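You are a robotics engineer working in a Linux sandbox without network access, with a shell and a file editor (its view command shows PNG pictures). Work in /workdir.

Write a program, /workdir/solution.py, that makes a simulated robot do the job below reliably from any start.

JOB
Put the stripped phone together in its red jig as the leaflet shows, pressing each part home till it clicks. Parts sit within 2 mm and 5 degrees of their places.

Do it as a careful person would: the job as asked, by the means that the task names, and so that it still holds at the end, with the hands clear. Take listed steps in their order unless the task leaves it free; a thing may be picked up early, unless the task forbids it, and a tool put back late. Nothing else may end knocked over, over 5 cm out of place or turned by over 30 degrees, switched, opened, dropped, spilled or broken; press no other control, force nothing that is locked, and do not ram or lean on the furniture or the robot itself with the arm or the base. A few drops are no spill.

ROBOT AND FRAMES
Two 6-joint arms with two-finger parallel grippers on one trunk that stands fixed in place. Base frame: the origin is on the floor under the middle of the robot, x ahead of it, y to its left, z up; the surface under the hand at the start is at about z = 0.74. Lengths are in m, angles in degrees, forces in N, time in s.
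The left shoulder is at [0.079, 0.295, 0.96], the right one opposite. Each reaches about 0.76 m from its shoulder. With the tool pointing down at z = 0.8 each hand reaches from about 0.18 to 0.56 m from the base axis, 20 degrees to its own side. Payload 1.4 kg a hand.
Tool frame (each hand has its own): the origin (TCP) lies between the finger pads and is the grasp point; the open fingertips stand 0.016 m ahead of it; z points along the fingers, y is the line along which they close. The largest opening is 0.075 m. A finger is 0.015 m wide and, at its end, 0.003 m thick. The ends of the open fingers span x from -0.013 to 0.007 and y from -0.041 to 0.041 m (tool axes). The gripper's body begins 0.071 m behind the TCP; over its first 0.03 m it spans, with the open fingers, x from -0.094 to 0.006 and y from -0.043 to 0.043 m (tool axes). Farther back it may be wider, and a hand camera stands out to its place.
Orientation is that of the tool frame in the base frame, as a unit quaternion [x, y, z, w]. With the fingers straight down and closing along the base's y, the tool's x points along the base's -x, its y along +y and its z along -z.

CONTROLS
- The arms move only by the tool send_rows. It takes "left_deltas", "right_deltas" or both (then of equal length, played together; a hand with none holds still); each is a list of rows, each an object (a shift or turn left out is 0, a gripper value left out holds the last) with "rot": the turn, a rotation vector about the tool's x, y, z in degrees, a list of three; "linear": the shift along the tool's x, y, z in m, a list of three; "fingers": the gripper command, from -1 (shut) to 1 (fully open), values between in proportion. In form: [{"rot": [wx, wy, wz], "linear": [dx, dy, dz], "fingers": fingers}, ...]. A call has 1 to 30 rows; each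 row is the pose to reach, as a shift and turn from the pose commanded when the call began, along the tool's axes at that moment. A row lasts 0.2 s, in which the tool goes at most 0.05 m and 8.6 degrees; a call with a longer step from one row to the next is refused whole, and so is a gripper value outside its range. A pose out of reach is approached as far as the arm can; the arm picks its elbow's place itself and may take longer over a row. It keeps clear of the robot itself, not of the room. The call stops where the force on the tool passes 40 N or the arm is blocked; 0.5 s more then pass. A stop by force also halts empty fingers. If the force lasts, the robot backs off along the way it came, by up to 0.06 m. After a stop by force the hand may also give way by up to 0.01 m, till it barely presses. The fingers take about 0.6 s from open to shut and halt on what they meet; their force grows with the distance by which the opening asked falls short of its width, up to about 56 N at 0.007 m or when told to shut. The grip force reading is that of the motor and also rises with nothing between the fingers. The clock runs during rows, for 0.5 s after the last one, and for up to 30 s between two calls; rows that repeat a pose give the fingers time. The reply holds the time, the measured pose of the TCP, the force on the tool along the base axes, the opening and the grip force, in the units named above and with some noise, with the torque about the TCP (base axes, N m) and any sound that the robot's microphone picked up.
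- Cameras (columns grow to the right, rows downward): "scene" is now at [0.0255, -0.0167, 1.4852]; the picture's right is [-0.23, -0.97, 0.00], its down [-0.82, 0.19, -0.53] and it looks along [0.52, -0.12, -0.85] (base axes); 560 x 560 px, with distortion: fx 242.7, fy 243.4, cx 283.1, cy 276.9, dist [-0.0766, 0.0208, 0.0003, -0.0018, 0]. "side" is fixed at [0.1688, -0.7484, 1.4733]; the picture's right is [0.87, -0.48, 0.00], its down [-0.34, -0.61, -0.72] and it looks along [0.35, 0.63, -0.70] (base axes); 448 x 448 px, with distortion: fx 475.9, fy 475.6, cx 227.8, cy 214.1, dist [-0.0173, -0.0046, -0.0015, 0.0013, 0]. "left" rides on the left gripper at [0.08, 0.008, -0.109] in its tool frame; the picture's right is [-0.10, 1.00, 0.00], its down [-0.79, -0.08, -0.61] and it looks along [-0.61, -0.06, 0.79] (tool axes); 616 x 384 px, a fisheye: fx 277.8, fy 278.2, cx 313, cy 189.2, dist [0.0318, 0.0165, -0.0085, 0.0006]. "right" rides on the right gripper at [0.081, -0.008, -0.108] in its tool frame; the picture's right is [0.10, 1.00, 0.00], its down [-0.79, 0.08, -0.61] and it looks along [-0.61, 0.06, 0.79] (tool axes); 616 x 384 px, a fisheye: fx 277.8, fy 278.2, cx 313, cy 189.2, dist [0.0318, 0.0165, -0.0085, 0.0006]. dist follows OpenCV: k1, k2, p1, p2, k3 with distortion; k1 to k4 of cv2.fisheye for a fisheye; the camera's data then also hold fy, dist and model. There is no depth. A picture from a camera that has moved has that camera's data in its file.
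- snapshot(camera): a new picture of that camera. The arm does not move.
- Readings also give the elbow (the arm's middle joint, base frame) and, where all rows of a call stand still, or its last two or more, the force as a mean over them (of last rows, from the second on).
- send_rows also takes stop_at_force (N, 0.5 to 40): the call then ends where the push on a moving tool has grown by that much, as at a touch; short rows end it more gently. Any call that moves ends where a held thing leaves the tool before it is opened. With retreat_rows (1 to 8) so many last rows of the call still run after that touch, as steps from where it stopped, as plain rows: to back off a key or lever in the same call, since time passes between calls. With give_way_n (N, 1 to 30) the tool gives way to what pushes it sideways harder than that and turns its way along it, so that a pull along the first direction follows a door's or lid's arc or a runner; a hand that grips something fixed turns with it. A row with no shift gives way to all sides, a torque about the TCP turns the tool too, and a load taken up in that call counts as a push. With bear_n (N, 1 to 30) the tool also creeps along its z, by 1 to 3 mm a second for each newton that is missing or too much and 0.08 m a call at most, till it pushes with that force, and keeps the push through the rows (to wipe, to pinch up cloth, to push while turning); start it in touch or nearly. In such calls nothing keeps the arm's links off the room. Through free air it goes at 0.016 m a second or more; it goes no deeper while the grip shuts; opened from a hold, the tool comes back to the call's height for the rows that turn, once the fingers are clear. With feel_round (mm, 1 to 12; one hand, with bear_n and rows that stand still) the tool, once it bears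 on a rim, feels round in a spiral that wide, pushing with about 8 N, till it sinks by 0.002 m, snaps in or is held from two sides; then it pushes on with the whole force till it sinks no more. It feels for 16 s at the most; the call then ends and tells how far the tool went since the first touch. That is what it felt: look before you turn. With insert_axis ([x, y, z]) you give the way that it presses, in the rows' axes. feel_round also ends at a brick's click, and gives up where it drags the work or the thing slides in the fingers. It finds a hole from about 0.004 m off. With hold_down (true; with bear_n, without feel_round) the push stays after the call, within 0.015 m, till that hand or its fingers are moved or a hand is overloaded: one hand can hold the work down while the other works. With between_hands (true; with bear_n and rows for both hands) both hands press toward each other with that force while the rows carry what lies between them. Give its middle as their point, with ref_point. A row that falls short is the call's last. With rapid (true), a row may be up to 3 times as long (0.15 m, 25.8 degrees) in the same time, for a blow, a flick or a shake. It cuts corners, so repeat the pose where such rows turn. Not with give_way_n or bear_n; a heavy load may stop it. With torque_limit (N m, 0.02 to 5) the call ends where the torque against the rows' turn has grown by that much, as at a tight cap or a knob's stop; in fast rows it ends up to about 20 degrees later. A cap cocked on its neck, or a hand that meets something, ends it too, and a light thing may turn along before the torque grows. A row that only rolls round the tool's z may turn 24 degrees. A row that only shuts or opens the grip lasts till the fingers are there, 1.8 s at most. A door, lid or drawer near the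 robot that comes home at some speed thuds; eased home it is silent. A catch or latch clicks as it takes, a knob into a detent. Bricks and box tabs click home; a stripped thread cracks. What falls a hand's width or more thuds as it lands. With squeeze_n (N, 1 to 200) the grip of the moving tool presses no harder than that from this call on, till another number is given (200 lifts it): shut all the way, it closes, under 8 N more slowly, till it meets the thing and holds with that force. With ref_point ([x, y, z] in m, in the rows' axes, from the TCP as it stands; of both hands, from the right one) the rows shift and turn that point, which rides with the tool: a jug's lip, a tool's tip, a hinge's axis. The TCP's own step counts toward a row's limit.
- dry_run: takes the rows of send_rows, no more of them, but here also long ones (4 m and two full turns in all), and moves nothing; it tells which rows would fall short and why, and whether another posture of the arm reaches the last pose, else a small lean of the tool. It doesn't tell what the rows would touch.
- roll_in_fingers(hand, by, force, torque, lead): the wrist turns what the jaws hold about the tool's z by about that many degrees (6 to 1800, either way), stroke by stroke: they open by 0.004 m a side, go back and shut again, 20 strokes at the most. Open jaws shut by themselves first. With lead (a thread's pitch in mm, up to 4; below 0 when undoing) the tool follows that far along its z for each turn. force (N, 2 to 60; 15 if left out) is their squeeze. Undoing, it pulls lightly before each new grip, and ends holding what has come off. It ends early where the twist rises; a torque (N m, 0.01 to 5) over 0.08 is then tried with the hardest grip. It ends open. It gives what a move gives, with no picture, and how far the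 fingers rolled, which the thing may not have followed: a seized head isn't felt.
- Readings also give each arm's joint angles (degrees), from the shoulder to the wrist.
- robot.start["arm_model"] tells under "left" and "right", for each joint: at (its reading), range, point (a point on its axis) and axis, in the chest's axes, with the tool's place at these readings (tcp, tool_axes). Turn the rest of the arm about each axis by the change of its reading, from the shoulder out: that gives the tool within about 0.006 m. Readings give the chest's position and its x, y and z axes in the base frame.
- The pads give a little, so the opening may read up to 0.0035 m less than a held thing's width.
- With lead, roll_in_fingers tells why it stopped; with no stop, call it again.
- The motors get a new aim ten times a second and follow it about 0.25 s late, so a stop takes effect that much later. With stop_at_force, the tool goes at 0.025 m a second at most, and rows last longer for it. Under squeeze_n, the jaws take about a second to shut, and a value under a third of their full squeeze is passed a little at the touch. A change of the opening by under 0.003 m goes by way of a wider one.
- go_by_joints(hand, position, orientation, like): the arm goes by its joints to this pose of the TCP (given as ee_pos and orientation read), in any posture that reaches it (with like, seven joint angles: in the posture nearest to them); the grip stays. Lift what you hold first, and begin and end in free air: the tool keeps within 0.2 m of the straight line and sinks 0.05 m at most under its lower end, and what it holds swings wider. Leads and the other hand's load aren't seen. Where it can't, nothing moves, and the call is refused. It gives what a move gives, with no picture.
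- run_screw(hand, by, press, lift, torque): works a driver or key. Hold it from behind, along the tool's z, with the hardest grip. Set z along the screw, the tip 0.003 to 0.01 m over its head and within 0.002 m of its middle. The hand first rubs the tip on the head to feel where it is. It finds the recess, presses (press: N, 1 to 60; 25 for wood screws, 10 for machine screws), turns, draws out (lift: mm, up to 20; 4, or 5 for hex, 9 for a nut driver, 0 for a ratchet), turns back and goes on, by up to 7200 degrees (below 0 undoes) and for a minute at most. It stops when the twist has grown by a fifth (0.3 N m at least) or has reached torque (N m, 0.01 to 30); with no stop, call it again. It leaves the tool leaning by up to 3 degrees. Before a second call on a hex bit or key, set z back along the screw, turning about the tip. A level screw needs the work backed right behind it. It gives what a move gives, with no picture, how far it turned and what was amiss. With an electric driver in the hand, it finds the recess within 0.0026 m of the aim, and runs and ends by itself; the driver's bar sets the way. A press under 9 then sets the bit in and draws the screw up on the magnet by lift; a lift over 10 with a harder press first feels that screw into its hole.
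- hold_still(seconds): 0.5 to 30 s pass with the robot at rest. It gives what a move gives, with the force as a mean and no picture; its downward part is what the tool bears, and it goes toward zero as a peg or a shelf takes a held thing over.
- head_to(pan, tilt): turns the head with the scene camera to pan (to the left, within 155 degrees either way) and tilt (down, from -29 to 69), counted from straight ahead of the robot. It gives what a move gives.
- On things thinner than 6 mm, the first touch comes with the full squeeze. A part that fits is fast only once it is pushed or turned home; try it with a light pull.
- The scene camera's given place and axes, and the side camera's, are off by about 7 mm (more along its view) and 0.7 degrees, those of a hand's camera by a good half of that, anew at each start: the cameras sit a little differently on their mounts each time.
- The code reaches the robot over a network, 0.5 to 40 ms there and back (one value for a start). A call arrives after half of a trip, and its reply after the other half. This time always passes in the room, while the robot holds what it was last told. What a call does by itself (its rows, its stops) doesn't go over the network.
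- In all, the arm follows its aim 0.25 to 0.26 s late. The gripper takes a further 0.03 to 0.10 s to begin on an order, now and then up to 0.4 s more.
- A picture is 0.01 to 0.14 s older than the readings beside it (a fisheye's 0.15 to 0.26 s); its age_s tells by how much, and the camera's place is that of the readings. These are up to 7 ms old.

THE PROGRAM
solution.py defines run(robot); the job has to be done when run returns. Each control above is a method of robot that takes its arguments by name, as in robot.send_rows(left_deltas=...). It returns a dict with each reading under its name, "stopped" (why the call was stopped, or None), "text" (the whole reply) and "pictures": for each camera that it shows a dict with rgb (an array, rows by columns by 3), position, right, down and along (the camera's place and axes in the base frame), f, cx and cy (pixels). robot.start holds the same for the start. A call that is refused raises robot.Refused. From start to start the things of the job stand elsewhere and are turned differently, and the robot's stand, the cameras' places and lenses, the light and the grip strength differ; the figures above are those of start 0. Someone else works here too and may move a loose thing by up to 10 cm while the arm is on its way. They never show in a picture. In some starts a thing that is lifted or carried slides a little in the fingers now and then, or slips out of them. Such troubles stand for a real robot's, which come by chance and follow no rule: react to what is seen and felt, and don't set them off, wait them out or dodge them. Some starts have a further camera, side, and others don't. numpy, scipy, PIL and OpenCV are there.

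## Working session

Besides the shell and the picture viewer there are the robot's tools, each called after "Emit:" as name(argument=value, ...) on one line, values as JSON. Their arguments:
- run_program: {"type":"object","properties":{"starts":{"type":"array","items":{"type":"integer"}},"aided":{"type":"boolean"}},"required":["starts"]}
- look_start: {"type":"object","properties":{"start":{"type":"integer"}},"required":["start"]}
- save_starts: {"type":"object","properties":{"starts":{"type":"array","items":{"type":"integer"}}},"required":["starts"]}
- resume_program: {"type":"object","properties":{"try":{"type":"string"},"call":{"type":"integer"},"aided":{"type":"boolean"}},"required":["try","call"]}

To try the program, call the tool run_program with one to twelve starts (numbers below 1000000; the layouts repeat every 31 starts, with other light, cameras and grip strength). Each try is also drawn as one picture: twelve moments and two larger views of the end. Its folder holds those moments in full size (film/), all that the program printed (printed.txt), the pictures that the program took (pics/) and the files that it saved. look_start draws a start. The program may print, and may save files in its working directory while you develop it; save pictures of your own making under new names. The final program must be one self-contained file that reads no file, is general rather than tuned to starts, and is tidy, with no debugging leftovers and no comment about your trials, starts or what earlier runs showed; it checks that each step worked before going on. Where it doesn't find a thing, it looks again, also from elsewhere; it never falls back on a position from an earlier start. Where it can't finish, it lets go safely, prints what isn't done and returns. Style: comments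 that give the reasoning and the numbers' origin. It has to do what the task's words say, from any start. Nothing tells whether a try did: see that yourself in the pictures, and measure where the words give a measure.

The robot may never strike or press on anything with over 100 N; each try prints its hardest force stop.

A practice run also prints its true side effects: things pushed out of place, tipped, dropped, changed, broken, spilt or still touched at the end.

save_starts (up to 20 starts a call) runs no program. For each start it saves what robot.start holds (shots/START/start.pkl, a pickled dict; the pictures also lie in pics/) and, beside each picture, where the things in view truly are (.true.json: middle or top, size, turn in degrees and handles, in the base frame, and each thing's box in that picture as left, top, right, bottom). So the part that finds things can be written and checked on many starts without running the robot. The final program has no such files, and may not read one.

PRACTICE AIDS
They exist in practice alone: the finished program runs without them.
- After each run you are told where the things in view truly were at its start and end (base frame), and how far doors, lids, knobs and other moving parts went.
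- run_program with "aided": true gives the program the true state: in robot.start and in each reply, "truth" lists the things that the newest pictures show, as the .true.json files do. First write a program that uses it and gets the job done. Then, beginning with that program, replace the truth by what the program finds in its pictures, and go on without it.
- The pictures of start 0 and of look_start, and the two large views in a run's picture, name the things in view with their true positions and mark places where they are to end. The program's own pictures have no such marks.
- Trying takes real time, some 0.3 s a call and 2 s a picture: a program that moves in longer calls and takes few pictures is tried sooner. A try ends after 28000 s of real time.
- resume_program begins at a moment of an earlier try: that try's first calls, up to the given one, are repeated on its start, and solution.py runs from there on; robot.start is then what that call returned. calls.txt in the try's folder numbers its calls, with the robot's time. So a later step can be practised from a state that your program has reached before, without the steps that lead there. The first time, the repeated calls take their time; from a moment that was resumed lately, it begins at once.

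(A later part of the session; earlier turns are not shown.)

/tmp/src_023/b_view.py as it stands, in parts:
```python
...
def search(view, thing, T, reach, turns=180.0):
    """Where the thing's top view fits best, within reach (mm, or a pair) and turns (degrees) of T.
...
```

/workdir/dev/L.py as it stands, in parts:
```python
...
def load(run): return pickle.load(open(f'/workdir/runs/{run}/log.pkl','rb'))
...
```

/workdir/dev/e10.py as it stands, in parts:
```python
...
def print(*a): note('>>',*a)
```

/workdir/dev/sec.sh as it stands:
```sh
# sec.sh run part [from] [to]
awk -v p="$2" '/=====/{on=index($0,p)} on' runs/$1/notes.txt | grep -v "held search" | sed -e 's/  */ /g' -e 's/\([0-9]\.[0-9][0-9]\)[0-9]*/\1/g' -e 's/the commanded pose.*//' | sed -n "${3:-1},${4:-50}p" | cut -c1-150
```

Emit:
run_program(starts=[14,25,4,0,2,9,12,19,24,28], aided=true)

```text
start 14: the program ran to its end; ended at 3203 s after 950 calls; force stops 0; side effects: none; picture: runs/025_start14/film.png
truly, at the start (base frame, m): main camera middle [0.446, 0.053, 0.755], turned -74.0 degrees; green main board middle [0.481, 0.127, 0.755], turned -74.0 degrees; copper shield middle [0.576, 0.025, 0.754], turned -74.0 degrees; vibration motor middle [0.429, 0.113, 0.755], turned -74.0 degrees; blue charging board middle [0.514, 0.008, 0.754], turned -74.0 degrees; black loudspeaker middle [0.543, 0.144, 0.755], turned -74.0 degrees; white phone battery middle [0.519, -0.308, 0.755], turned -116.0 degrees; orange flex strip middle [0.471, -0.403, 0.754], turned -116.0 degrees; black board cover middle [0.557, 0.084, 0.756], turned -74.0 degrees; silver inner frame middle [0.574, -0.394, 0.756], turned -116.0 degrees; grey back panel middle [0.66, -0.437, 0.754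], turned -116.0 degrees; twin lens bezel middle [0.498, 0.068, 0.754], turned -74.0 degrees; bare chassis middle [0.578, -0.14, 0.75], turned -90.0 degrees; small parts rest middle [0.505, 0.07, 0.746], turned -74.0 degrees; large parts rest middle [0.578, -0.396, 0.746], turned -116.0 degrees
truly, at the end (base frame, m): main camera middle [0.56, -0.084, 0.753], turned -90.0 degrees; green main board middle [0.586, -0.095, 0.752], turned -89.0 degrees; copper shield middle [0.579, 0.018, 0.751], turned -74.0 degrees; blue charging board middle [0.548, 0.008, 0.746], turned -157.0 degrees; black loudspeaker middle [0.595, -0.194, 0.753], turned -90.0 degrees; white phone battery middle [0.578, -0.149, 0.753], turned -90.0 degrees; orange flex strip middle [0.575, -0.149, 0.754], turned -90.0 degrees; black board cover middle [0.578, -0.095, 0.754], turned -90.0 degrees; silver inner frame middle [0.578, -0.14, 0.754], turned -90.0 degrees; grey back panel middle [0.578, -0.14, 0.758], turned -90.0 degrees; twin lens bezel middle [0.56, -0.092, 0.76], turned -90.0 degrees; large parts rest middle [0.492, -0.4, 0.746], turned -133.0 degrees; orange plug middle [0.479, 0.523, 0.745], turned -90.0 degrees; bare chassis middle [0.578, -0.14, 0.75], turned -90.0 degrees; small parts rest middle [0.505, 0.072, 0.746], turned -74.0 degrees
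FAILED copper shield
FAILED charging board
FAILED inner frame

start 25: the program ran to its end; ended at 1858 s after 645 calls; force stops 0; side effects: none; picture: runs/025_start25/film.png
truly, at the start (base frame, m): main camera middle [0.465, 0.055, 0.755], turned -60.0 degrees; green main board middle [0.481, 0.136, 0.755], turned -60.0 degrees; copper shield middle [0.598, 0.06, 0.754], turned -60.0 degrees; blue charging board middle [0.543, 0.028, 0.754], turned -60.0 degrees; black loudspeaker middle [0.536, 0.168, 0.755], turned -60.0 degrees; white phone battery middle [0.582, -0.336, 0.755], turned -99.0 degrees; orange flex strip middle [0.566, -0.441, 0.754], turned -99.0 degrees; black board cover middle [0.565, 0.113, 0.756], turned -60.0 degrees; silver inner frame middle [0.661, -0.401, 0.756], turned -99.0 degrees; grey back panel middle [0.756, -0.415, 0.754], turned -99.0 degrees; twin lens bezel middle [0.512, 0.082, 0.754], turned -60.0 degrees; small parts rest middle [0.519, 0.086, 0.746], turned -60.0 degrees; large parts rest middle [0.665, -0.401, 0.746], turned -99.0 degrees
truly, at the end (base frame, m): main camera middle [0.56, -0.084, 0.753], turned -90.0 degrees; green main board middle [0.586, -0.095, 0.752], turned -90.0 degrees; copper shield middle [0.6, 0.06, 0.754], turned -60.0 degrees; blue charging board middle [0.575, -0.194, 0.752], turned -90.0 degrees; black loudspeaker middle [0.595, -0.194, 0.753], turned -90.0 degrees; white phone battery middle [0.578, -0.149, 0.753], turned -90.0 degrees; orange flex strip middle [0.575, -0.149, 0.754], turned -90.0 degrees; black board cover middle [0.578, -0.095, 0.754], turned -90.0 degrees; silver inner frame middle [0.578, -0.14, 0.755], turned -91.0 degrees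; grey back panel middle [0.578, -0.14, 0.759], turned -92.0 degrees; twin lens bezel middle [0.54, -0.076, 0.749], turned -94.0 degrees; large parts rest middle [0.49, -0.347, 0.746], turned -108.0 degrees; orange plug middle [0.479, 0.523, 0.745], turned -90.0 degrees; bare chassis middle [0.578, -0.14, 0.75], turned -90.0 degrees; small parts rest middle [0.519, 0.086, 0.746], turned -60.0 degrees
FAILED copper shield
FAILED lens bezel

start 4: the program ran to its end; ended at 2835 s after 861 calls; force stops 0; side effects: none; picture: runs/025_start4/film.png
truly, at the start (base frame, m): main camera middle [0.406, 0.071, 0.755], turned -60.0 degrees; green main board middle [0.422, 0.152, 0.755], turned -60.0 degrees; copper shield middle [0.54, 0.077, 0.754], turned -60.0 degrees; vibration motor middle [0.375, 0.124, 0.755], turned -60.0 degrees; blue charging board middle [0.484, 0.045, 0.754], turned -60.0 degrees; black loudspeaker middle [0.477, 0.184, 0.755], turned -60.0 degrees; white phone battery middle [0.313, -0.355, 0.755], turned -81.0 degrees; orange flex strip middle [0.329, -0.46, 0.754], turned -81.0 degrees; black board cover middle [0.507, 0.129, 0.756], turned -60.0 degrees; silver inner frame middle [0.408, -0.393, 0.756], turned -81.0 degrees; grey back panel middle [0.503, -0.379, 0.754], turned -81.0 degrees; twin lens bezel middle [0.453, 0.098, 0.754], turned -60.0 degrees; bare chassis middle [0.478, -0.14, 0.75], turned -90.0 degrees; small parts rest middle [0.46, 0.102, 0.746], turned -60.0 degrees; large parts rest middle [0.412, -0.392, 0.746], turned -81.0 degrees; orange plug middle [0.379, 0.523, 0.745], turned -90.0 degrees
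truly, at the end (base frame, m): main camera middle [0.46, -0.084, 0.753], turned -90.0 degrees; green main board middle [0.486, -0.095, 0.752], turned -91.0 degrees; copper shield middle [0.49, -0.089, 0.754], turned -90.0 degrees; vibration motor middle [0.38, 0.122, 0.75], turned -149.0 degrees; blue charging board middle [0.505, 0.014, 0.744], turned 127.0 degrees; black loudspeaker middle [0.495, -0.194, 0.753], turned -89.0 degrees; white phone battery middle [0.478, -0.149, 0.753], turned -90.0 degrees; orange flex strip middle [0.475, -0.149, 0.754], turned -90.0 degrees; black board cover middle [0.478, -0.095, 0.754], turned -90.0 degrees; silver inner frame middle [0.478, -0.14, 0.754], turned -90.0 degrees; grey back panel middle [0.527, -0.347, 0.752], turned -86.0 degrees; twin lens bezel middle [0.46, -0.094, 0.758], turned -90.0 degrees; large parts rest middle [0.412, -0.392, 0.746], turned -81.0 degrees; orange plug middle [0.379, 0.523, 0.745], turned -90.0 degrees; bare chassis middle [0.478, -0.14, 0.75], turned -90.0 degrees; small parts rest middle [0.46, 0.103, 0.746], turned -60.0 degrees
FAILED charging board
FAILED vibration motor
FAILED back panel
FAILED lens bezel

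start 0: the program ran to its end; ended at 1379 s after 523 calls; force stops 0; side effects: none; picture: runs/025_start0/film.png
truly, at the start (base frame, m): main camera middle [0.437, 0.115, 0.755], turned -92.0 degrees; macro camera middle [0.435, 0.053, 0.755], turned -92.0 degrees; green main board middle [0.493, 0.175, 0.755], turned -92.0 degrees; copper shield middle [0.553, 0.049, 0.754], turned -92.0 degrees; blue charging board middle [0.489, 0.051, 0.754], turned -92.0 degrees; black loudspeaker middle [0.557, 0.173, 0.755], turned -92.0 degrees; white phone battery middle [0.424, -0.37, 0.755], turned -83.0 degrees; orange flex strip middle [0.436, -0.475, 0.754], turned -83.0 degrees; black board cover middle [0.553, 0.111, 0.756], turned -92.0 degrees; silver inner frame middle [0.517, -0.411, 0.756], turned -83.0 degrees; grey back panel middle [0.612, -0.4, 0.754], turned -83.0 degrees; twin lens bezel middle [0.491, 0.113, 0.754], turned -92.0 degrees; small parts rest middle [0.499, 0.113, 0.746], turned -92.0 degrees; bare chassis middle [0.478, -0.14, 0.75], turned -90.0 degrees; orange plug middle [0.379, 0.523, 0.745], turned -90.0 degrees
truly, at the end (base frame, m): main camera middle [0.46, -0.084, 0.753], turned -90.0 degrees; green main board middle [0.486, -0.095, 0.752], turned -90.0 degrees; copper shield middle [0.49, -0.089, 0.754], turned -90.0 degrees; blue charging board middle [0.474, -0.194, 0.752], turned -90.0 degrees; black loudspeaker middle [0.495, -0.194, 0.753], turned -89.0 degrees; white phone battery middle [0.478, -0.149, 0.753], turned -90.0 degrees; orange flex strip middle [0.541, -0.185, 0.741], turned -86.0 degrees; black board cover middle [0.478, -0.095, 0.754], turned -90.0 degrees; silver inner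 frame middle [0.478, -0.14, 0.754], turned -91.0 degrees; grey back panel middle [0.478, -0.14, 0.758], turned -90.0 degrees; twin lens bezel middle [0.46, -0.092, 0.76], turned -89.0 degrees; orange plug middle [0.379, 0.523, 0.745], turned -90.0 degrees; large parts rest middle [0.521, -0.411, 0.746], turned -83.0 degrees; bare chassis middle [0.478, -0.14, 0.75], turned -90.0 degrees; small parts rest middle [0.499, 0.113, 0.746], turned -92.0 degrees; microscope head middle [0.51, -0.72, 0.818], turned -90.0 degrees
FAILED flex strip

start 2: the program ran to its end; ended at 2506 s after 875 calls; force stops 0; side effects: none; picture: runs/025_start2/film.png
truly, at the start (base frame, m): main camera middle [0.49, 0.05, 0.755], turned -57.0 degrees; macro camera middle [0.524, -0.002, 0.755], turned -57.0 degrees; green main board middle [0.502, 0.132, 0.755], turned -57.0 degrees; copper shield middle [0.623, 0.061, 0.754], turned -57.0 degrees; vibration motor middle [0.457, 0.102, 0.755], turned -57.0 degrees; blue charging board middle [0.569, 0.027, 0.754], turned -57.0 degrees; black loudspeaker middle [0.556, 0.166, 0.755], turned -57.0 degrees; white phone battery middle [0.434, -0.4, 0.755], turned -111.0 degrees; orange flex strip middle [0.395, -0.499, 0.754], turned -111.0 degrees; black board cover middle [0.588, 0.113, 0.756], turned -57.0 degrees; silver inner frame middle [0.497, -0.481, 0.756], turned -111.0 degrees; grey back panel middle [0.586, -0.515, 0.754], turned -111.0 degrees; twin lens bezel middle [0.536, 0.079, 0.754], turned -57.0 degrees; small parts rest middle [0.543, 0.084, 0.746], turned -57.0 degrees; large parts rest middle [0.501, -0.482, 0.746], turned -111.0 degrees; orange plug middle [0.429, 0.473, 0.745],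 turned -90.0 degrees
truly, at the end (base frame, m): main camera middle [0.51, -0.134, 0.753], turned -90.0 degrees; macro camera middle [0.528, 0.002, 0.749], turned -54.0 degrees; green main board middle [0.536, -0.145, 0.752], turned -89.0 degrees; copper shield middle [0.54, -0.139, 0.754], turned -90.0 degrees; blue charging board middle [0.525, -0.244, 0.752], turned -90.0 degrees; black loudspeaker middle [0.546, -0.245, 0.753], turned -1.0 degrees; white phone battery middle [0.528, -0.199, 0.753], turned -89.0 degrees; orange flex strip middle [0.525, -0.199, 0.754], turned -90.0 degrees; black board cover middle [0.528, -0.145, 0.754], turned -90.0 degrees; silver inner frame middle [0.528, -0.19, 0.754], turned -90.0 degrees; grey back panel middle [0.582, -0.259, 0.751], turned -93.0 degrees; twin lens bezel middle [0.511, -0.143, 0.758], turned -90.0 degrees; large parts rest middle [0.472, -0.469, 0.746], turned -129.0 degrees; bare chassis middle [0.528, -0.19, 0.75], turned -90.0 degrees; small parts rest middle [0.542, 0.084, 0.746], turned -57.0 degrees
FAILED macro camera
FAILED loudspeaker
FAILED back panel
FAILED lens bezel

start 9: the program ran to its end; ended at 1576 s after 653 calls; force stops 0; side effects: none; picture: runs/025_start9/film.png
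truly, at the start (base frame, m): main camera middle [0.432, -0.025, 0.755], turned -79.0 degrees; macro camera middle [0.443, -0.085, 0.755], turned -79.0 degrees; green main board middle [0.473, 0.046, 0.755], turned -79.0 degrees; copper shield middle [0.559, -0.064, 0.754], turned -79.0 degrees; vibration motor middle [0.42, 0.036, 0.755], turned -79.0 degrees; blue charging board middle [0.496, -0.075, 0.754], turned -79.0 degrees; black loudspeaker middle [0.536, 0.058, 0.755], turned -79.0 degrees; white phone battery middle [0.422, -0.41, 0.755], turned -114.0 degrees; orange flex strip middle [0.379, -0.507, 0.754], turned -114.0 degrees; black board cover middle [0.546, -0.003, 0.756], turned -79.0 degrees; silver inner frame middle [0.482, -0.493, 0.756], turned -114.0 degrees; grey back panel middle [0.569, -0.532, 0.754], turned -114.0 degrees; twin lens bezel middle [0.485, -0.015, 0.754], turned -79.0 degrees; bare chassis middle [0.478, -0.24, 0.75], turned -90.0 degrees; small parts rest middle [0.493, -0.013, 0.746], turned -79.0 degrees; large parts rest middle [0.485, -0.495, 0.746], turned -114.0 degrees
truly, at the end (base frame, m): main camera middle [0.461, -0.184, 0.753], turned -89.0 degrees; macro camera middle [0.461, -0.2, 0.753], turned -90.0 degrees; green main board middle [0.487, -0.195, 0.753], turned -90.0 degrees; copper shield middle [0.491, -0.189, 0.755], turned -91.0 degrees; vibration motor middle [0.378, -0.04, 0.745], turned -61.0 degrees; blue charging board middle [0.476, -0.294, 0.753], turned -90.0 degrees; black loudspeaker middle [0.496, -0.294, 0.754], turned -90.0 degrees; white phone battery middle [0.479, -0.249, 0.754], turned -90.0 degrees; orange flex strip middle [0.476, -0.249, 0.755], turned -90.0 degrees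; black board cover middle [0.479, -0.195, 0.754], turned -90.0 degrees; silver inner frame middle [0.479, -0.24, 0.755], turned -90.0 degrees; grey back panel middle [0.479, -0.24, 0.759], turned -90.0 degrees; twin lens bezel middle [0.461, -0.192, 0.76], turned 90.0 degrees; orange plug middle [0.379, 0.423, 0.745], turned -90.0 degrees; bare chassis middle [0.479, -0.24, 0.751], turned -90.0 degrees; large parts rest middle [0.456, -0.487, 0.746], turned -96.0 degrees
FAILED vibration motor

start 12: the program ran to its end; ended at 1671 s after 633 calls; force stops 0; side effects: none; picture: runs/025_start12/film.png
truly, at the start (base frame, m): main camera middle [0.464, 0.12, 0.755], turned -119.0 degrees; green main board middle [0.542, 0.148, 0.755], turned -119.0 degrees; copper shield middle [0.538, 0.008, 0.754], turned -119.0 degrees; blue charging board middle [0.482, 0.039, 0.754], turned -119.0 degrees; black loudspeaker middle [0.598, 0.117, 0.755], turned -119.0 degrees; white phone battery middle [0.477, -0.328, 0.755], turned -123.0 degrees; orange flex strip middle [0.418, -0.417, 0.754], turned -123.0 degrees; black board cover middle [0.566, 0.064, 0.756], turned -119.0 degrees; silver inner frame middle [0.521, -0.42, 0.756], turned -123.0 degrees; grey back panel middle [0.601, -0.473, 0.754], turned -123.0 degrees; twin lens bezel middle [0.512, 0.094, 0.754], turned -119.0 degrees; small parts rest middle [0.519, 0.09, 0.746], turned -119.0 degrees; bare chassis middle [0.478, -0.14, 0.75], turned -90.0 degrees; orange plug middle [0.379, 0.523, 0.745], turned -90.0 degrees
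truly, at the end (base frame, m): green main board middle [0.486, -0.095, 0.752], turned -90.0 degrees; copper shield middle [0.49, -0.089, 0.754], turned -90.0 degrees; vibration motor middle [0.488, 0.16, 0.747], turned 60.0 degrees; blue charging board middle [0.474, -0.194, 0.752], turned -91.0 degrees; black loudspeaker middle [0.495, -0.194, 0.753], turned -90.0 degrees; white phone battery middle [0.478, -0.149, 0.753], turned -90.0 degrees; orange flex strip middle [0.481, -0.275, 0.749], turned -104.0 degrees; black board cover middle [0.478, -0.095, 0.754], turned -90.0 degrees; silver inner frame middle [0.478, -0.14, 0.754], turned -90.0 degrees; grey back panel middle [0.478, -0.14, 0.758], turned -90.0 degrees; twin lens bezel middle [0.46, -0.092, 0.76], turned -90.0 degrees; large parts rest middle [0.486, -0.427, 0.746], turned -140.0 degrees; orange plug middle [0.379, 0.523, 0.745], turned -90.0 degrees; bare chassis middle [0.478, -0.14, 0.75], turned -90.0 degrees; small parts rest middle [0.519, 0.09, 0.746], turned -119.0 degrees; microscope head middle [0.51, -0.72, 0.818], turned -90.0 degrees
FAILED vibration motor
FAILED flex strip

start 19: the program ran to its end; ended at 1579 s after 579 calls; force stops 0; side effects: none; picture: runs/025_start19/film.png
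truly, at the start (base frame, m): main camera middle [0.401, 0.066, 0.755], turned -59.0 degrees; macro camera middle [0.434, 0.013, 0.755], turned -59.0 degrees; green main board middle [0.415, 0.147, 0.755], turned -59.0 degrees; copper shield middle [0.534, 0.074, 0.754], turned -59.0 degrees; vibration motor middle [0.369, 0.119, 0.755], turned -59.0 degrees; blue charging board middle [0.48, 0.041, 0.754], turned -59.0 degrees; black loudspeaker middle [0.47, 0.18, 0.755], turned -59.0 degrees; white phone battery middle [0.456, -0.343, 0.755], turned -81.0 degrees; orange flex strip middle [0.473, -0.448, 0.754], turned -81.0 degrees; black board cover middle [0.5, 0.126, 0.756], turned -59.0 degrees; silver inner frame middle [0.551, -0.38, 0.756], turned -81.0 degrees; grey back panel middle [0.646, -0.364, 0.754], turned -81.0 degrees; twin lens bezel middle [0.447, 0.094, 0.754], turned -59.0 degrees; small parts rest middle [0.454, 0.098, 0.746], turned -59.0 degrees; bare chassis middle [0.478, -0.14, 0.75], turned -90.0 degrees; orange plug middle [0.379, 0.523, 0.745], turned -90.0 degrees
truly, at the end (base frame, m): green main board middle [0.486, -0.095, 0.752], turned -91.0 degrees; copper shield middle [0.49, -0.089, 0.754], turned -91.0 degrees; blue charging board middle [0.474, -0.194, 0.752], turned -90.0 degrees; black loudspeaker middle [0.495, -0.194, 0.753], turned -90.0 degrees; white phone battery middle [0.478, -0.149, 0.753], turned -90.0 degrees; orange flex strip middle [0.475, -0.149, 0.754], turned -90.0 degrees; black board cover middle [0.478, -0.095, 0.754], turned -90.0 degrees; silver inner frame middle [0.478, -0.14, 0.754], turned -90.0 degrees; grey back panel middle [0.499, -0.144, 0.758], turned -93.0 degrees; twin lens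 bezel middle [0.46, -0.091, 0.758], turned -89.0 degrees; large parts rest middle [0.496, -0.372, 0.746], turned -71.0 degrees; orange plug middle [0.379, 0.523, 0.745], turned -90.0 degrees; bare chassis middle [0.478, -0.14, 0.75], turned -90.0 degrees; small parts rest middle [0.454, 0.098, 0.746], turned -59.0 degrees; microscope head middle [0.51, -0.72, 0.818], turned -90.0 degrees
FAILED back panel
FAILED lens bezel

start 24: the program ran to its end; ended at 1658 s after 604 calls; force stops 0; side effects: none; picture: runs/025_start24/film.png
truly, at the start (base frame, m): main camera middle [0.372, 0.081, 0.755], turned -78.0 degrees; green main board middle [0.412, 0.152, 0.755], turned -78.0 degrees; copper shield middle [0.5, 0.044, 0.754], turned -78.0 degrees; blue charging board middle [0.437, 0.031, 0.754], turned -78.0 degrees; black loudspeaker middle [0.475, 0.166, 0.755], turned -78.0 degrees; white phone battery middle [0.384, -0.391, 0.755], turned -93.0 degrees; orange flex strip middle [0.379, -0.497, 0.754], turned -93.0 degrees; black board cover middle [0.486, 0.104, 0.756], turned -78.0 degrees; silver inner frame middle [0.469, -0.447, 0.756], turned -93.0 degrees; grey back panel middle [0.565, -0.452, 0.754], turned -93.0 degrees; twin lens bezel middle [0.425, 0.092, 0.754], turned -78.0 degrees; small parts rest middle [0.433, 0.093, 0.746], turned -78.0 degrees; bare chassis middle [0.478, -0.19, 0.75], turned -90.0 degrees; orange plug middle [0.379, 0.473, 0.745], turned -90.0 degrees
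truly, at the end (base frame, m): main camera middle [0.46, -0.134, 0.753], turned -90.0 degrees; green main board middle [0.486, -0.145, 0.752], turned -90.0 degrees; copper shield middle [0.49, -0.139, 0.754], turned -90.0 degrees; vibration motor middle [0.363, -0.078, 0.742], turned -66.0 degrees; blue charging board middle [0.475, -0.244, 0.752], turned -90.0 degrees; black loudspeaker middle [0.495, -0.244, 0.753], turned -90.0 degrees; white phone battery middle [0.478, -0.199, 0.753], turned -90.0 degrees; orange flex strip middle [0.475, -0.199, 0.754], turned -90.0 degrees; black board cover middle [0.478, -0.145, 0.754], turned -91.0 degrees; silver inner frame middle [0.478, -0.19, 0.754], turned -90.0 degrees; grey back panel middle [0.478, -0.19, 0.758], turned -90.0 degrees; twin lens bezel middle [0.46, -0.142, 0.76], turned -90.0 degrees; orange plug middle [0.379, 0.473, 0.745], turned -90.0 degrees; large parts rest middle [0.473, -0.447, 0.746], turned -93.0 degrees; bare chassis middle [0.478, -0.19, 0.75], turned -90.0 degrees; small parts rest middle [0.433, 0.094, 0.746], turned -78.0 degrees
FAILED vibration motor
FAILED inner frame

start 28: the program ran to its end; ended at 1966 s after 701 calls; force stops 0; side effects: none; picture: runs/025_start28/film.png
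truly, at the start (base frame, m): main camera middle [0.352, 0.127, 0.755], turned -83.0 degrees; macro camera middle [0.36, 0.066, 0.755], turned -83.0 degrees; green main board middle [0.398, 0.196, 0.755], turned -83.0 degrees; copper shield middle [0.477, 0.08, 0.754], turned -83.0 degrees; vibration motor middle [0.344, 0.189, 0.755], turned -83.0 degrees; blue charging board middle [0.413, 0.073, 0.754], turned -83.0 degrees; black loudspeaker middle [0.462, 0.203, 0.755], turned -83.0 degrees; white phone battery middle [0.41, -0.416, 0.755], turned -67.0 degrees; orange flex strip middle [0.451, -0.514, 0.754], turned -67.0 degrees; black board cover middle [0.467, 0.142, 0.756], turned -83.0 degrees; silver inner frame middle [0.511, -0.43, 0.756], turned -67.0 degrees; grey back panel middle [0.6, -0.392, 0.754], turned -67.0 degrees; twin lens bezel middle [0.406, 0.134, 0.754], turned -83.0 degrees; small parts rest middle [0.414, 0.135, 0.746], turned -83.0 degrees; bare chassis middle [0.478, -0.14, 0.75], turned -90.0 degrees; orange plug middle [0.379, 0.523, 0.745], turned -90.0 degrees
truly, at the end (base frame, m): main camera middle [0.472, -0.061, 0.752], turned 135.0 degrees; green main board middle [0.486, -0.095, 0.752], turned -90.0 degrees; copper shield middle [0.49, -0.09, 0.754], turned -89.0 degrees; blue charging board middle [0.475, -0.194, 0.752], turned -90.0 degrees; black loudspeaker middle [0.495, -0.194, 0.753], turned -89.0 degrees; white phone battery middle [0.478, -0.149, 0.753], turned -90.0 degrees; orange flex strip middle [0.479, -0.37, 0.751], turned -71.0 degrees; black board cover middle [0.478, -0.095, 0.754], turned -90.0 degrees; silver inner frame middle [0.478, -0.14, 0.754], turned -90.0 degrees; grey back panel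 middle [0.478, -0.14, 0.758], turned -90.0 degrees; twin lens bezel middle [0.461, -0.092, 0.76], turned -90.0 degrees; large parts rest middle [0.498, -0.428, 0.746], turned -50.0 degrees; orange plug middle [0.379, 0.523, 0.745], turned -90.0 degrees; small parts rest middle [0.414, 0.135, 0.746], turned -83.0 degrees; bare chassis middle [0.478, -0.14, 0.75], turned -90.0 degrees; microscope head middle [0.51, -0.72, 0.818], turned -90.0 degrees
FAILED main camera
FAILED flex strip
```

```bash
cd /workdir; cat > dev/dropres.py <<'E'
import glob,re,sys
for f in sorted(glob.glob('/workdir/runs/%s_start*/notes.txt'%sys.argv[1])):
    secs=open(f).read().split('=====')[1:]
    for s in secs:
        m=re.search(r'RESULT (.*) (True|False) (True|False) (.*)',s)
        if not m: continue
        if m.group(2)=='False' and m.group(3)=='True' and 'Setback' not in s: continue
        d=re.search(r'DROP .* (left|right) (\d+) (.*)',s)
        after=s[d.end():] if d else s
        t=re.search(r'TRUTH (.*)',after)
        sb=re.findall(r'Setback: (.*)',s)
        short=''.join('D' if 'FAKE' in x else 'S' if 'left the tool' in x else 'n' if "isn't there" in x else 'm' if 'missed' in x else 'r' if 'reach' in x else 's' if 'slipped' in x else 'h' if 'sit right' in x else '?' for x in sb)
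        print(f.split('/')[3][4:],m.group(1)[-8:],'OK  ' if m.group(3)=='True' else 'FAIL',d and d.group(1)[0]+d.group(2),short,'|',re.sub(r'\s+',' ',t.group(1)) if t else '','|',re.sub(r'\s+',' ',m.group(4))[6:] if m.group(3)=='False' else '')
E
python3 dev/dropres.py 025 | cut -c1-170
```

```text
start0 o camera OK   r5 DS | abs [372. -60.] yaw -88.0 tilt 0 z [0. 5.] | 
start0 n camera OK   l7 D | abs [437. 90.] yaw -98.0 tilt 0 z [ 5. 10.] | 
start0 in board OK   l8 D | abs [466. 98.] yaw -69.0 tilt 0 z [5. 8.] | 
start0 r shield OK   None S | abs [553. 49.] yaw -92.0 tilt 0 z [13. 15.] | 
start0 on motor OK   l3 D | abs [460. 176.] yaw -92.0 tilt 0 z [5. 8.] | 
start0 ex strip FAIL r16 D | [36. 66.2 4. ] tilt 180 z [0. 2.] | [36. 66.2 4. ] tilt 180 z [0. 2.]
start0 rd cover OK   r16 D | [-16.2 -40. -29. ] tilt 16 z [ 0. 24.] | 
start0 ns bezel OK   None n | [-16. 56.8 9. ] tilt 0 z [ 8. 10.] | 
start12 o camera OK   l13 D | abs [347. -80.] yaw -94.0 tilt 0 z [0. 5.] | 
start12 n camera OK   r8 D | abs [365. -75.] yaw -171.0 tilt 0 z [0. 5.] | 
start12 on motor FAIL l5 Dmmmnmnnm | abs [488. 160.] yaw 60.0 tilt 180 z [5. 8.] | abs [488. 160.] yaw 60.0 tilt 180 z [5. 8.]
start12 battery OK   r6 D | abs [ 489. -278.] yaw -111.0 tilt 13 z [ 0. 19.] | 
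start12 ex strip FAIL r10 D | abs [ 482. -280.] yaw -101.0 tilt 10 z [ 0. 17.] | abs [ 482. -280.] yaw -101.0 tilt 10 z [ 0. 17.]
start12 ck panel OK   r9 D | abs [ 574. -379.] yaw -122.0 tilt 6 z [ 0. 17.] | 
start12 ns bezel OK   None n | abs [512. 94.] yaw -119.0 tilt 0 z [13. 15.] | 
start14 o camera OK   r19 D | abs [369. -88.] yaw -88.0 tilt 0 z [0. 5.] | 
start14 in board OK   None n | abs [481. 127.] yaw -74.0 tilt 0 z [13. 16.] | 
start14 r shield FAIL None mnnmm | abs [576. 25.] yaw -74.0 tilt 0 z [13. 15.] | abs [579. 18.] yaw -73.0 tilt 36 z [ 5. 17.]
start14 ng board FAIL r7 Dnnnnnnnn | abs [549. 8.] yaw -157.0 tilt 180 z [5. 8.] | abs [549. 8.] yaw -157.0 tilt 180 z [5. 8.]
start14 rd cover OK   r14 Dn | [-21.2 -24. 14. ] tilt 6 z [ 8. 20.] | 
start14 er frame FAIL r7 D | abs [ 365. -150.] yaw -5.0 tilt 0 z [0. 6.] | abs [ 338. -160.] yaw 2.0 tilt 0 z [0. 6.]
start14 ck panel OK   r14 D | [27. 18. -2.] tilt 1 z [14. 20.] | 
start14 ns bezel OK   l9 D | abs [394. -43.] yaw -86.0 tilt 0 z [0. 2.] | 
start19 o camera OK   l6 D | abs [419. -11.] yaw -70.0 tilt 0 z [ 5. 10.] | 
start19 n camera OK   r16 D | [-11.1 -24.2 -25. ] tilt 0 z [ 8. 13.] | 
start19 r shield OK   l15 D | abs [382. -57.] yaw -123.0 tilt 0 z [0. 2.] | 
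start19 ng board OK   l13 D | abs [347. -83.] yaw -91.0 tilt 0 z [0. 3.] | 
start19 rd cover OK   None n | abs [500. 126.] yaw -59.0 tilt 0 z [13. 19.] | 
start19 ck panel FAIL r13 D | [ 4. 16. 2.] tilt 0 z [17. 19.] | [ 4. 16. 2.] tilt 0 z [17. 19.]
start19 ns bezel FAIL l10 Dmmmmmm | abs [364. -53.] yaw -85.0 tilt 0 z [0. 2.] | [-1. -0.2 1. ] tilt 0 z [17. 19.]
start2 o camera FAIL r6 Dnnnnnnnn | abs [521. -2.] yaw -59.0 tilt 0 z [13. 18.] | abs [528. 2.] yaw -54.0 tilt 90 z [ 5. 14.]
start2 r shield OK   l19 DS | abs [380. -62.] yaw -131.0 tilt 0 z [0. 2.] | 
start2 dspeaker FAIL r16 DmmmSm | [-12.9 21.4 77. ] tilt 170 z [ 8. 16.] | [ 0.1 1.4 89. ] tilt 176 z [10. 16.]
start2 ng board OK   r4 D | abs [378. -58.] yaw -88.0 tilt 0 z [0. 3.] | 
start2 ex strip OK   r5 D | abs [ 413. -493.] yaw -109.0 tilt 0 z [5. 7.] | 
start2 ck panel FAIL r13 Dm | [68. 53. -3.] tilt 19 z [ 0. 22.] | [68. 53. -3.] tilt 19 z [ 0. 22.]
start2 ns bezel FAIL None mmmmn | abs [536. 79.] yaw -57.0 tilt 0 z [13. 15.] | [1. 0.8 0. ] tilt 0 z [17. 19.]
start24 in board OK   l15 D | abs [347. -77.] yaw -90.0 tilt 0 z [0. 3.] | 
start24 dspeaker OK   l18 D | abs [355. -85.] yaw -93.0 tilt 0 z [0. 4.] | 
start24 on motor FAIL r5 Dnmmmmnm | abs [358. -80.] yaw -64.0 tilt 90 z [-2. 12.] | abs [358. -80.] yaw -64.0 tilt 90 z [-2. 12.]
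start24 battery OK   None S | abs [ 384. -391.] yaw -93.0 tilt 0 z [13. 17.] | 
start24 ex strip OK   r14 Dm | [ 36. 21.2 -20. ] tilt 0 z [13. 15.] | 
start24 er frame FAIL None Smm | abs [ 469. -447.] yaw -93.0 tilt 0 z [13. 19.] | [0. 0. 0.] tilt 0 z [12. 18.]
start24 ck panel OK   r10 Dmm | abs [ 550. -287.] yaw -89.0 tilt 4 z [ 5. 11.] | 
start25 o camera OK   l9 D | abs [396. -66.] yaw -85.0 tilt 0 z [0. 5.] | 
start25 r shield FAIL l3 Dmmmmm | abs [600. 60.] yaw -60.0 tilt 0 z [13. 15.] | abs [600. 60.] yaw -60.0 tilt 0 z [13. 15.]
start25 dspeaker OK   r20 D | [-4.9 8.4 1. ] tilt 0 z [12. 16.] | 
start25 ng board OK   l12 D | abs [381. -76.] yaw -89.0 tilt 0 z [0. 3.] | 
start25 on motor OK   l6 D | abs [435. 61.] yaw -68.0 tilt 0 z [5. 8.] | 
start25 battery OK   r6 D | abs [ 587. -292.] yaw -93.0 tilt 14 z [ 0. 21.] | 
start25 ns bezel FAIL r16 Dmmmmmmm | [-17. -19.2 2. ] tilt 45 z [ 8. 20.] | [-16. -20.2 -4. ] tilt 0 z [ 8. 10.]
start28 o camera OK   r5 D | abs [397. -58.] yaw 104.0 tilt 0 z [0. 5.] | 
start28 n camera FAIL r21 Dnnnnnn | [ -20.1 10.8 -134. ] tilt 170 z [ 8. 16.] | [ -20.1 10.8 -134. ] tilt 170 z [ 8. 16.]
start28 r shield OK   r20 Dm | [-13.4 -14.7 -15. ] tilt 8 z [13. 19.] | 
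start28 ng board OK   l14 D | abs [351. -81.] yaw -89.0 tilt 0 z [0. 3.] | 
start28 on motor OK   l9 D | abs [384. 123.] yaw -85.0 tilt 0 z [5. 8.] | 
start28 ex strip FAIL r12 Dmmmm | abs [ 513. -367.] yaw -88.0 tilt 59 z [ 5. 23.] | abs [ 513. -367.] yaw -88.0 tilt 59 z [ 5. 23.]
start4 n camera OK   r3 D | abs [363. -45.] yaw -178.0 tilt 0 z [0. 5.] | 
start4 in board OK   l4 D | abs [424. 151.] yaw -60.0 tilt 0 z [13. 16.] | 
start4 r shield OK   l8 D | abs [522. 42.] yaw -74.0 tilt 0 z [5. 7.] | 
start4 ng board FAIL l4 Dnnnnnnm | abs [506. 14.] yaw 126.0 tilt 163 z [0. 8.] | abs [506. 14.] yaw 126.0 tilt 163 z [0. 8.]
start4 on motor FAIL l3 Dmmmmmmnm | abs [380. 122.] yaw -150.0 tilt 90 z [ 5. 15.] | abs [380. 122.] yaw -150.0 tilt 90 z [ 5. 15.]
start4 er frame OK   r21 D | [-6. -2. -7.] tilt 2 z [15. 23.] | 
start4 ck panel FAIL r6 Dm | abs [ 527. -347.] yaw -86.0 tilt 17 z [ 0. 23.] | abs [ 527. -347.] yaw -86.0 tilt 17 z [ 0. 23.]
start4 ns bezel FAIL r3 mmmDmm | abs [ 368. -121.] yaw 180.0 tilt 0 z [0. 2.] | [ 2. -0.2 0. ] tilt 0 z [17. 19.]
start9 in board OK   None S | abs [473. 46.] yaw -79.0 tilt 0 z [13. 16.] | 
start9 r shield OK   r15 D | abs [400. -29.] yaw -105.0 tilt 0 z [5. 7.] | 
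start9 ng board OK   r9 D | abs [464. -94.] yaw -82.0 tilt 0 z [5. 8.] | 
start9 on motor FAIL l7 Dmmnmmmnm | abs [378. -40.] yaw -61.0 tilt 90 z [-2. 12.] | abs [378. -40.] yaw -61.0 tilt 90 z [-2. 12.]
start9 battery OK   r3 D | abs [ 425. -411.] yaw -114.0 tilt 0 z [13. 17.] | 
start9 ex strip OK   r11 DS | abs [ 481. -345.] yaw -95.0 tilt 5 z [ 5. 14.] | 
start9 rd cover OK   r6 D | abs [349. -72.] yaw -129.0 tilt 0 z [0. 6.] | 
start9 ns bezel OK   r9 DS | [-48. -5.2 171. ] tilt 25 z [ 0. 15.] | 
```

```bash
cd /workdir; for f in runs/02[0-5]_start*/notes.txt; do python3 - $f <<'E'
import re,sys
L=open(sys.argv[1]).read().split('\n'); part=''
for i,l in enumerate(L):
    if '=====' in l: part=re.search(r"\[(.*?)\]",l).group(1)
    if 'left the tool' in l and 'send_rows' in l:
        prev=[x for x in L[max(0,i-8):i] if 'closed' in x or 'spot' in x or 'miss' in x]
        cl=[x for x in L[:i] if 'closed' in x][-1]; tb=[x for x in L[:i] if 'TRUTH' in x][-1]
        nx=next((x for x in L[i:] if 'TRUTH' in x),'TRUTH ')
        f=lambda s: re.sub(r'(\d\.\d)\d*',r'\1',re.sub(r'\s+',' ',s))
        print(sys.argv[1][5:-10],part[-9:],re.search(r'\[(\d+)',l).group(1),re.search(r'row \d+ \(\w',l).group(0),f(cl)[:40],'|',f(tb.split('TRUTH')[1]),'->',f(nx.split('TRUTH')[1]))
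E
done | cut -c1-220
```

```text
022_start17 in board' 103 row 6 (r  closed 35.1 16.3 [ 0.7 2.1 -0.2 0.1 -0. |  [ 0.2 -0.9 0. ] tilt 0 z [17. 21.] ->  [-3.8 2.1 2. ] tilt 3 z [10. 16.]
022_start20 ex strip' 307 row 3 (r  closed 6.5 37.5 [-0.2 -0.1 -1.2 -0.3 -0 |  [ 3. -1.8 1. ] tilt 0 z [13. 15.] ->  [ 3. -1.8 -2. ] tilt 3 z [ 8. 15.]
022_start3 'battery' 255 row 12 (r  closed 47.3 15.6 [ 0.7 0.9 -0.2 -0.2 -0 |  abs [ 435. -279.] yaw -100.0 tilt 0 z [13. 17.] ->  [83.1 9. 1. ] tilt 14 z [ 0. 20.]
022_start3 ns bezel' 435 row 12 (l  closed 14.5 16.0 [ 1.2 -1.0 -0.4 -0.1 - |  abs [510. 198.] yaw -120.0 tilt 0 z [13. 15.] ->  
022_start4 in board' 97 row 9 (r  closed 34.9 15.7 [-0.4 -0.1 0.5 -0.2 0. |  [ 1.2 -1.9 0. ] tilt 1 z [15. 19.] ->  [0.2 0.1 3. ] tilt 0 z [12. 15.]
022_start4 in board' 116 row 4 (r  closed 35.1 16.2 [-0.8 -0.8 0.0 -0.1 -0 |  [-0.8 -0.9 0. ] tilt 0 z [12. 16.] ->  [-0.8 0.1 -1. ] tilt 2 z [11. 15.]
022_start4 ng board' 192 row 10 (r  closed 17.2 16.2 [-1.0 1.2 0.3 0.1 -0.2 |  abs [363. -72.] yaw -92.0 tilt 0 z [0. 3.] ->  abs [364. -71.] yaw -92.0 tilt 0 z [0. 3.]
022_start4 ex strip' 344 row 2 (r  closed 6.8 43.4 [-0.2 0.3 -0.8 0.0 -0.0 |  [ 3. -0.8 0. ] tilt 0 z [13. 15.] ->  [ 3. -0.8 1. ] tilt 0 z [13. 15.]
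022_start6 ck panel' 742 row 1 (r  closed 51.7 0.4 [-0.7 2.2 -3.9 -0.4 0.1 |  abs [ 587. -349.] yaw -98.0 tilt 0 z [13. 15.] ->  abs [ 596. -350.] yaw -97.0 tilt 0 z [13. 15.]
023_start4 'battery' 225 row 11 (r  closed 47.1 15.5 [-0.0 0.2 0.1 0.0 0.1  |  abs [ 313. -355.] yaw -81.0 tilt 0 z [13. 17.] ->  abs [ 335. -348.] yaw -82.0 tilt 15 z [ 5. 22.]
025_start0 o camera' 62 row 1 (r  closed 8.1 28.7 [ 1.4 2.8 0.1 -0.1 -0.1 |  [-1.1 1.8 0. ] tilt 0 z [11. 16.] ->  [-1.1 1.8 0. ] tilt 0 z [12. 16.]
025_start0 r shield' 181 row 18 (r  closed 17.2 15.9 [-0.0 1.4 0.0 -0.1 -0. |  abs [351. -77.] yaw -89.0 tilt 0 z [0. 2.] ->  [-6.4 6.3 0. ] tilt 0 z [14. 16.]
025_start2 r shield' 293 row 12 (r  closed 19.0 15.7 [ 0.4 -0.2 -0.6 0.2 0. |  abs [380. -62.] yaw -131.0 tilt 0 z [0. 2.] ->  abs [454. -74.] yaw -115.0 tilt 0 z [0. 2.]
025_start2 dspeaker' 405 row 1 (r  closed 16.2 16.2 [0.1 0.7 0.2 0.0 0.2 0 |  [ 1.1 0.4 90. ] tilt 180 z [12. 17.] ->  [ 2.1 6.4 90. ] tilt 180 z [12. 16.]
025_start24 'battery' 359 row 9 (r  closed 47.3 18.6 [ 0.2 -0.0 0.1 0.1 0.3 |  [1.1 0. 0. ] tilt 0 z [15. 20.] ->  [0.1 0. 0. ] tilt 0 z [12. 16.]
025_start24 er frame' 461 row 8 (r  closed 61.4 18.6 [-0.8 -0.7 -0.4 -0.1 0 |  [-2. 0. 0.] tilt 1 z [16. 24.] ->  [-3. 6. 1.] tilt 7 z [ 9. 28.]
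025_start9 in board' 80 row 22 (l  closed 33.5 16.0 [-1.2 -0.8 -1.1 0.3 0. |  abs [473. 46.] yaw -79.0 tilt 0 z [13. 16.] ->  abs [316. -74.] yaw -87.0 tilt 0 z [0. 3.]
025_start9 ex strip' 469 row 5 (r  closed 6.8 41.9 [-0.6 -0.8 -0.2 0.6 0.2 |  [ 2. -3.8 0. ] tilt 2 z [14. 16.] ->  [0. 0.2 0. ] tilt 2 z [14. 16.]
025_start9 ns bezel' 620 row 4 (r  closed 29.5 16.0 [ 0.0 0.2 -0.0 -0.0 -0 |  [ 0. -0.2 180. ] tilt 0 z [26. 28.] ->  [ -4. 1.8 173. ] tilt 5 z [19. 23.]
```

```bash
cd /workdir; show(){ n=$(grep -n "^ *\[$2 send_rows" runs/$1/notes.txt | head -1 | cut -d: -f1); echo "--- $1 $2"; sed -n "$((n-$3)),$((n))p" runs/$1/notes.txt | sed -e 's/  */ /g' -e 's/\([0-9]\.[0-9][0-9]\)[0-9]*/\1/g' -e 's/the commanded pose.*//' | cut -c1-150; }; show 025_start0 62 7; show 025_start0 181 4; show 025_start24 359 7; show 025_start24 461 7; show 025_start9 80 4; show 025_start9 469 7; show 025_start9 620 7
```

```text
--- 025_start0 62
 miss [-0.38 0.06 8.23 0.02 0.18 0.21] [-0.1 0.3 1. ] TRUTH [-0.1 -0.2 0. ] tilt 0 z [18. 23.]
 miss [-0.15 0.76 3.96 0.02 -0.17 0.1 ] [-1.4 -1.9 0.8] 
 miss [ 0.21 1.4 3.41 0.25 -0.05 -0.01] [-0.2 -0.3 0.5] 
 miss [-0.07 -1.47 2.75 -0.09 -0.06 -0.02] [-1.8 -0.4 0.2] 
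 miss [-0.71 -0.83 4.33 0.02 0.07 0.33] [0.9 0.3 1. ] 
 miss [ 0.12 -1.04 3.64 0.02 -0.05 0.22] [ 0.9 -0.5 0.2] 
 miss [-0.09 0.69 6.43 0.14 -0.05 0.1 ] [0.8 0.4 2.3] TRUTH [-1.1 1.8 0. ] tilt 0 z [11. 16.]
 [62 send_rows] ['stopped in row 1 (right hand): the held thing left the tool; 
--- 025_start0 181
 fit [ 3.52 -1.12 -0.19] 0.0 tilt [0. 0.04] TRUTH abs [351. -77.] yaw -89.0 tilt 0 z [0. 2.]
 pick miss [-0.15 0.93 -0.06 -0.26 -0.13 -0. ] [-1.4 -1.5 4. ]
 pick miss [-0.15 0.93 -0.06 -0.26 -0.13 -0. ] [-1.4 -1.5 4. ]
 closed 17.2 15.9 [-0.07 1.4 0.05 -0.14 -0.25 -0.01]
 [181 send_rows] ['stopped in row 18 (right hand): the held thing left the tool; 
--- 025_start24 359
 miss [ 0.38 0.02 5.1 -0.15 -0.01 0.08] [-0.1 -0.4 0.6] 
 held search 0.74 [1.47 0. 0. ]
 in hand [ 0.7 0.1 1.44 0.05 -0.92 0.05] [0.05 0.02 0.09 0.11 0.11 0.05] 47.30
 look 356 right ['jig'] innov [-0.21 -0.05 -0.48]
 miss [ 1.64 -0.08 4.83 -0.23 -0.13 0.11] [0.4 0.1 0.3] TRUTH [1.1 0. 0. ] tilt 0 z [15. 20.]
 miss [ 1.02 -0.77 4.53 -0.07 -0.13 -0.05] [ 0.4 -0.9 0.4] 
 miss [ 0.45 -0.65 4.93 0.01 -0.21 0.11] [-0.1 -0.3 0.3] 
 [359 send_rows] ['stopped in row 9 (right hand): the held thing left the tool; 
--- 025_start24 461
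 miss [ 4.72 0.24 9.72 -0.12 0.43 0.32] [ 0.8 -0.2 0.4] TRUTH [3. 0. 0.] tilt 0 z [20. 27.]
 miss [ 0.14 -0.29 6.64 -0.31 0.1 -0.16] [-0.8 -0.6 0.1] 
 held search 0.84 [2.69 0. 0. ]
 in hand [ 1.06 -0.03 1.56 -0.26 -0.12 0.1 ] [0.01 0.01 0.02 0.09 0.02 0.01] 61.40
 look 459 right ['jig'] innov [-0.1 -0.07 -0.28]
 miss [-1.16 0.01 7.12 -0.59 -0.82 -0.08] [0.3 0. 0.3] TRUTH [-2. 0. 0.] tilt 1 z [16. 24.]
 miss [-0.22 -0.61 5.36 -0.03 -0.25 0.06] [-0.9 0. 0.3] 
 [461 send_rows] ['stopped in row 8 (right hand): the held thing left the tool; 
--- 025_start9 80
 pick miss [ 0.12 -0.71 0.49 0.45 0.28 -0.11] [-1.9 1.1 1.1]
 pick miss [-0.18 -0.83 -0.23 0.42 0.44 -0.11] [-2.1 1.9 0.2]
 closed 33.5 16.0 [-1.22 -0.8 -1.1 0.35 0.35 -0.11]
 spot [310. -75.] -90.0 78.16 Grip(90, 0, 0)
 [80 send_rows] ['stopped in row 22 (left hand): the held thing left the tool; 
--- 025_start9 469
 lies [ 1.31 -1.73 -0.31]
 stage flex strip [ 453.87 -259.85 754.5 ] -92.10 Grip(180, 0, -10)
 look 467 right ['jig'] innov [ 0.14 -0.1 -0. ]
 locate flex strip 0.68 [0. 0. 0.]
 fit [0.31 0.01 0.45] 14.5 tilt [0. 0.09] TRUTH [ 2. -3.8 0. ] tilt 2 z [14. 16.]
 pick miss [ 0.39 -0.04 0.07 0.12 0.2 0.09] [ 0.5 -0.1 5.6]
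 pick miss [ 0.39 -0.04 0.07 0.12 0.2 0.09] [ 0.5 -0.1 5.6]
 [469 send_rows] ['heard: snap', 'stopped in row 5 (right hand): the held thing left the tool; 
--- 025_start9 620
 pick miss [-0.07 -1.03 -0.31 0.17 0.03 0.03] [1.6 0.8 5.7]
 pick miss [-0.07 -1.03 -0.31 0.17 0.03 0.03] [1.6 0.8 5.7]
 closed 29.5 16.0 [ 0.08 0.24 -0.06 -0.05 -0.08 0.15]
 held search 0.68 [ 0. -0.5 0. ]
 in hand [-0.05 -0.18 0.37 0.06 0.03 -0.31] [0.03 0.1 0.15 0.21 0.15 0.2 ] 29.4
 look 619 right ['jig', 'small rest'] innov [ 0.1 -0.2 0.55]
 miss [ 0.13 0.66 9. 0.21 0.27 -0.33] [ 0.6 -0.2 1.1] TRUTH [ 0. -0.2 180. ] tilt 0 z [26. 28.]
 [620 send_rows] ['stopped in row 4 (right hand): the held thing left the tool; 
```

```bash
cd /workdir; cat > dev/slip2.py <<'E'
exec(open('/workdir/dev/L.py').read())
for a in sys.argv[1:]:
    run,n=a.split(':'); n=int(n); L=load(run); print('---',a)
    for i in range(n-2,n+1):
        t,r,c=L[i]
        h='left' if 'left_deltas' in L[n][2][1] else 'right'
        rows=c[1].get(h+'_deltas',[])
        print(i,c[0],len(rows),'clock',r['clock'],'open',r[h+'_grip_width'],r[h+'_grasp_force'],'F',r[h+'_force'],'pos',r[h+'_ee_pos'],r.get('heard'))
    del L
E
python3 dev/slip2.py 025_start0:62 025_start0:181 025_start24:359 025_start24:461 025_start9:80 025_start9:469 025_start9:620 025_start2:293 023_start4:225
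```

```text
--- 025_start0:62
60 send_rows 9 clock 183.8 open 0.008 27.7 F [0.9, -0.5, 0.2] pos [0.4561, -0.0907, 0.7696] None
61 send_rows 9 clock 186.2 open 0.0031 0.2 F [0.8, 0.4, 2.3] pos [0.4578, -0.0905, 0.7724] None
62 send_rows 9 clock 186.9 open 0.0031 0.1 F [-0.8, 0.0, 0.8] pos [0.4583, -0.0905, 0.7741] None
--- 025_start0:181
179 send_rows 12 clock 472.6 open 0.0341 0.1 F [-1.4, -1.5, 4.0] pos [0.3466, -0.0638, 0.7564] None
180 send_rows 7 clock 474.5 open 0.0172 15.9 F [-1.1, -0.9, 4.7] pos [0.3465, -0.0633, 0.7563] None
181 send_rows 25 clock 478.6 open 0.0175 0.0 F [4.9, 2.6, 0.1] pos [0.4937, -0.0781, 0.809] None
--- 025_start24:359
357 send_rows 9 clock 960.8 open 0.0473 19.5 F [0.4, -0.9, 0.4] pos [0.4764, -0.1961, 0.7694] None
358 send_rows 9 clock 963.1 open 0.0473 18.0 F [-0.1, -0.3, 0.3] pos [0.4765, -0.1955, 0.7698] None
359 send_rows 9 clock 965.6 open 0.0466 0.0 F [1.7, 0.5, -0.1] pos [0.4776, -0.196, 0.7715] None
--- 025_start24:461
459 snapshot 0 clock 1221.6 open 0.0614 18.7 F [0.3, 0.0, 0.3] pos [0.4773, -0.1853, 0.7743] None
460 send_rows 9 clock 1225.1 open 0.0614 18.5 F [-0.9, 0.0, 0.3] pos [0.4766, -0.1865, 0.7725] None
461 send_rows 9 clock 1227.2 open 0.0589 1.3 F [-2.1, 0.5, 0.3] pos [0.4783, -0.1867, 0.7804] None
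--- 025_start9:80
78 send_rows 2 clock 204.2 open 0.0499 0.1 F [-3.3, 0.7, -0.4] pos [0.4731, 0.0437, 0.7676] None
79 send_rows 7 clock 207.3 open 0.0335 16.0 F [-1.2, 1.3, 1.2] pos [0.4731, 0.043, 0.768] None
80 send_rows 24 clock 212.7 open 0.0283 0.5 F [-0.1, -0.1, 1.1] pos [0.3195, -0.0794, 0.7626] None
--- 025_start9:469
467 snapshot 0 clock 1153.1 open 0.0168 0.1 F [0.6, 0.8, 1.1] pos [0.4756, -0.2518, 0.7897] None
468 send_rows 12 clock 1156.7 open 0.0168 0.0 F [0.5, -0.1, 5.6] pos [0.4766, -0.2526, 0.7742] None
469 send_rows 7 clock 1158.1 open 0.0039 0.0 F [-2.5, 0.2, 1.9] pos [0.48, -0.2533, 0.776] snap
--- 025_start9:620
618 send_rows 19 clock 1514.5 open 0.0294 15.5 F [0.6, -0.2, 1.1] pos [0.4622, -0.1845, 0.7822] None
619 snapshot 0 clock 1514.5 open 0.0294 15.5 F [0.6, -0.2, 1.1] pos [0.4622, -0.1845, 0.7822] None
620 send_rows 9 clock 1516.3 open 0.0294 0.0 F [-3.9, -2.1, -0.4] pos [0.465, -0.1828, 0.7956] None
--- 025_start2:293
291 send_rows 12 clock 978.9 open 0.036 0.2 F [0.3, -0.3, 5.1] pos [0.3765, -0.0501, 0.7544] None
292 send_rows 7 clock 980.8 open 0.0191 15.7 F [0.4, 0.4, 3.6] pos [0.3762, -0.0497, 0.7546] None
293 send_rows 27 clock 983.8 open 0.0191 0.1 F [0.3, -1.1, -1.0] pos [0.4597, -0.0735, 0.8075] None
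--- 023_start4:225
223 send_rows 2 clock 580.4 open 0.0627 0.0 F [-0.9, -1.3, 0.2] pos [0.3152, -0.362, 0.7705] None
224 send_rows 7 clock 583.3 open 0.0471 15.5 F [-0.8, 0.9, -0.2] pos [0.3151, -0.3623, 0.7705] None
225 send_rows 25 clock 586.1 open 0.0414 0.2 F [2.1, -0.3, -1.4] pos [0.4119, -0.3045, 0.8054] None
```

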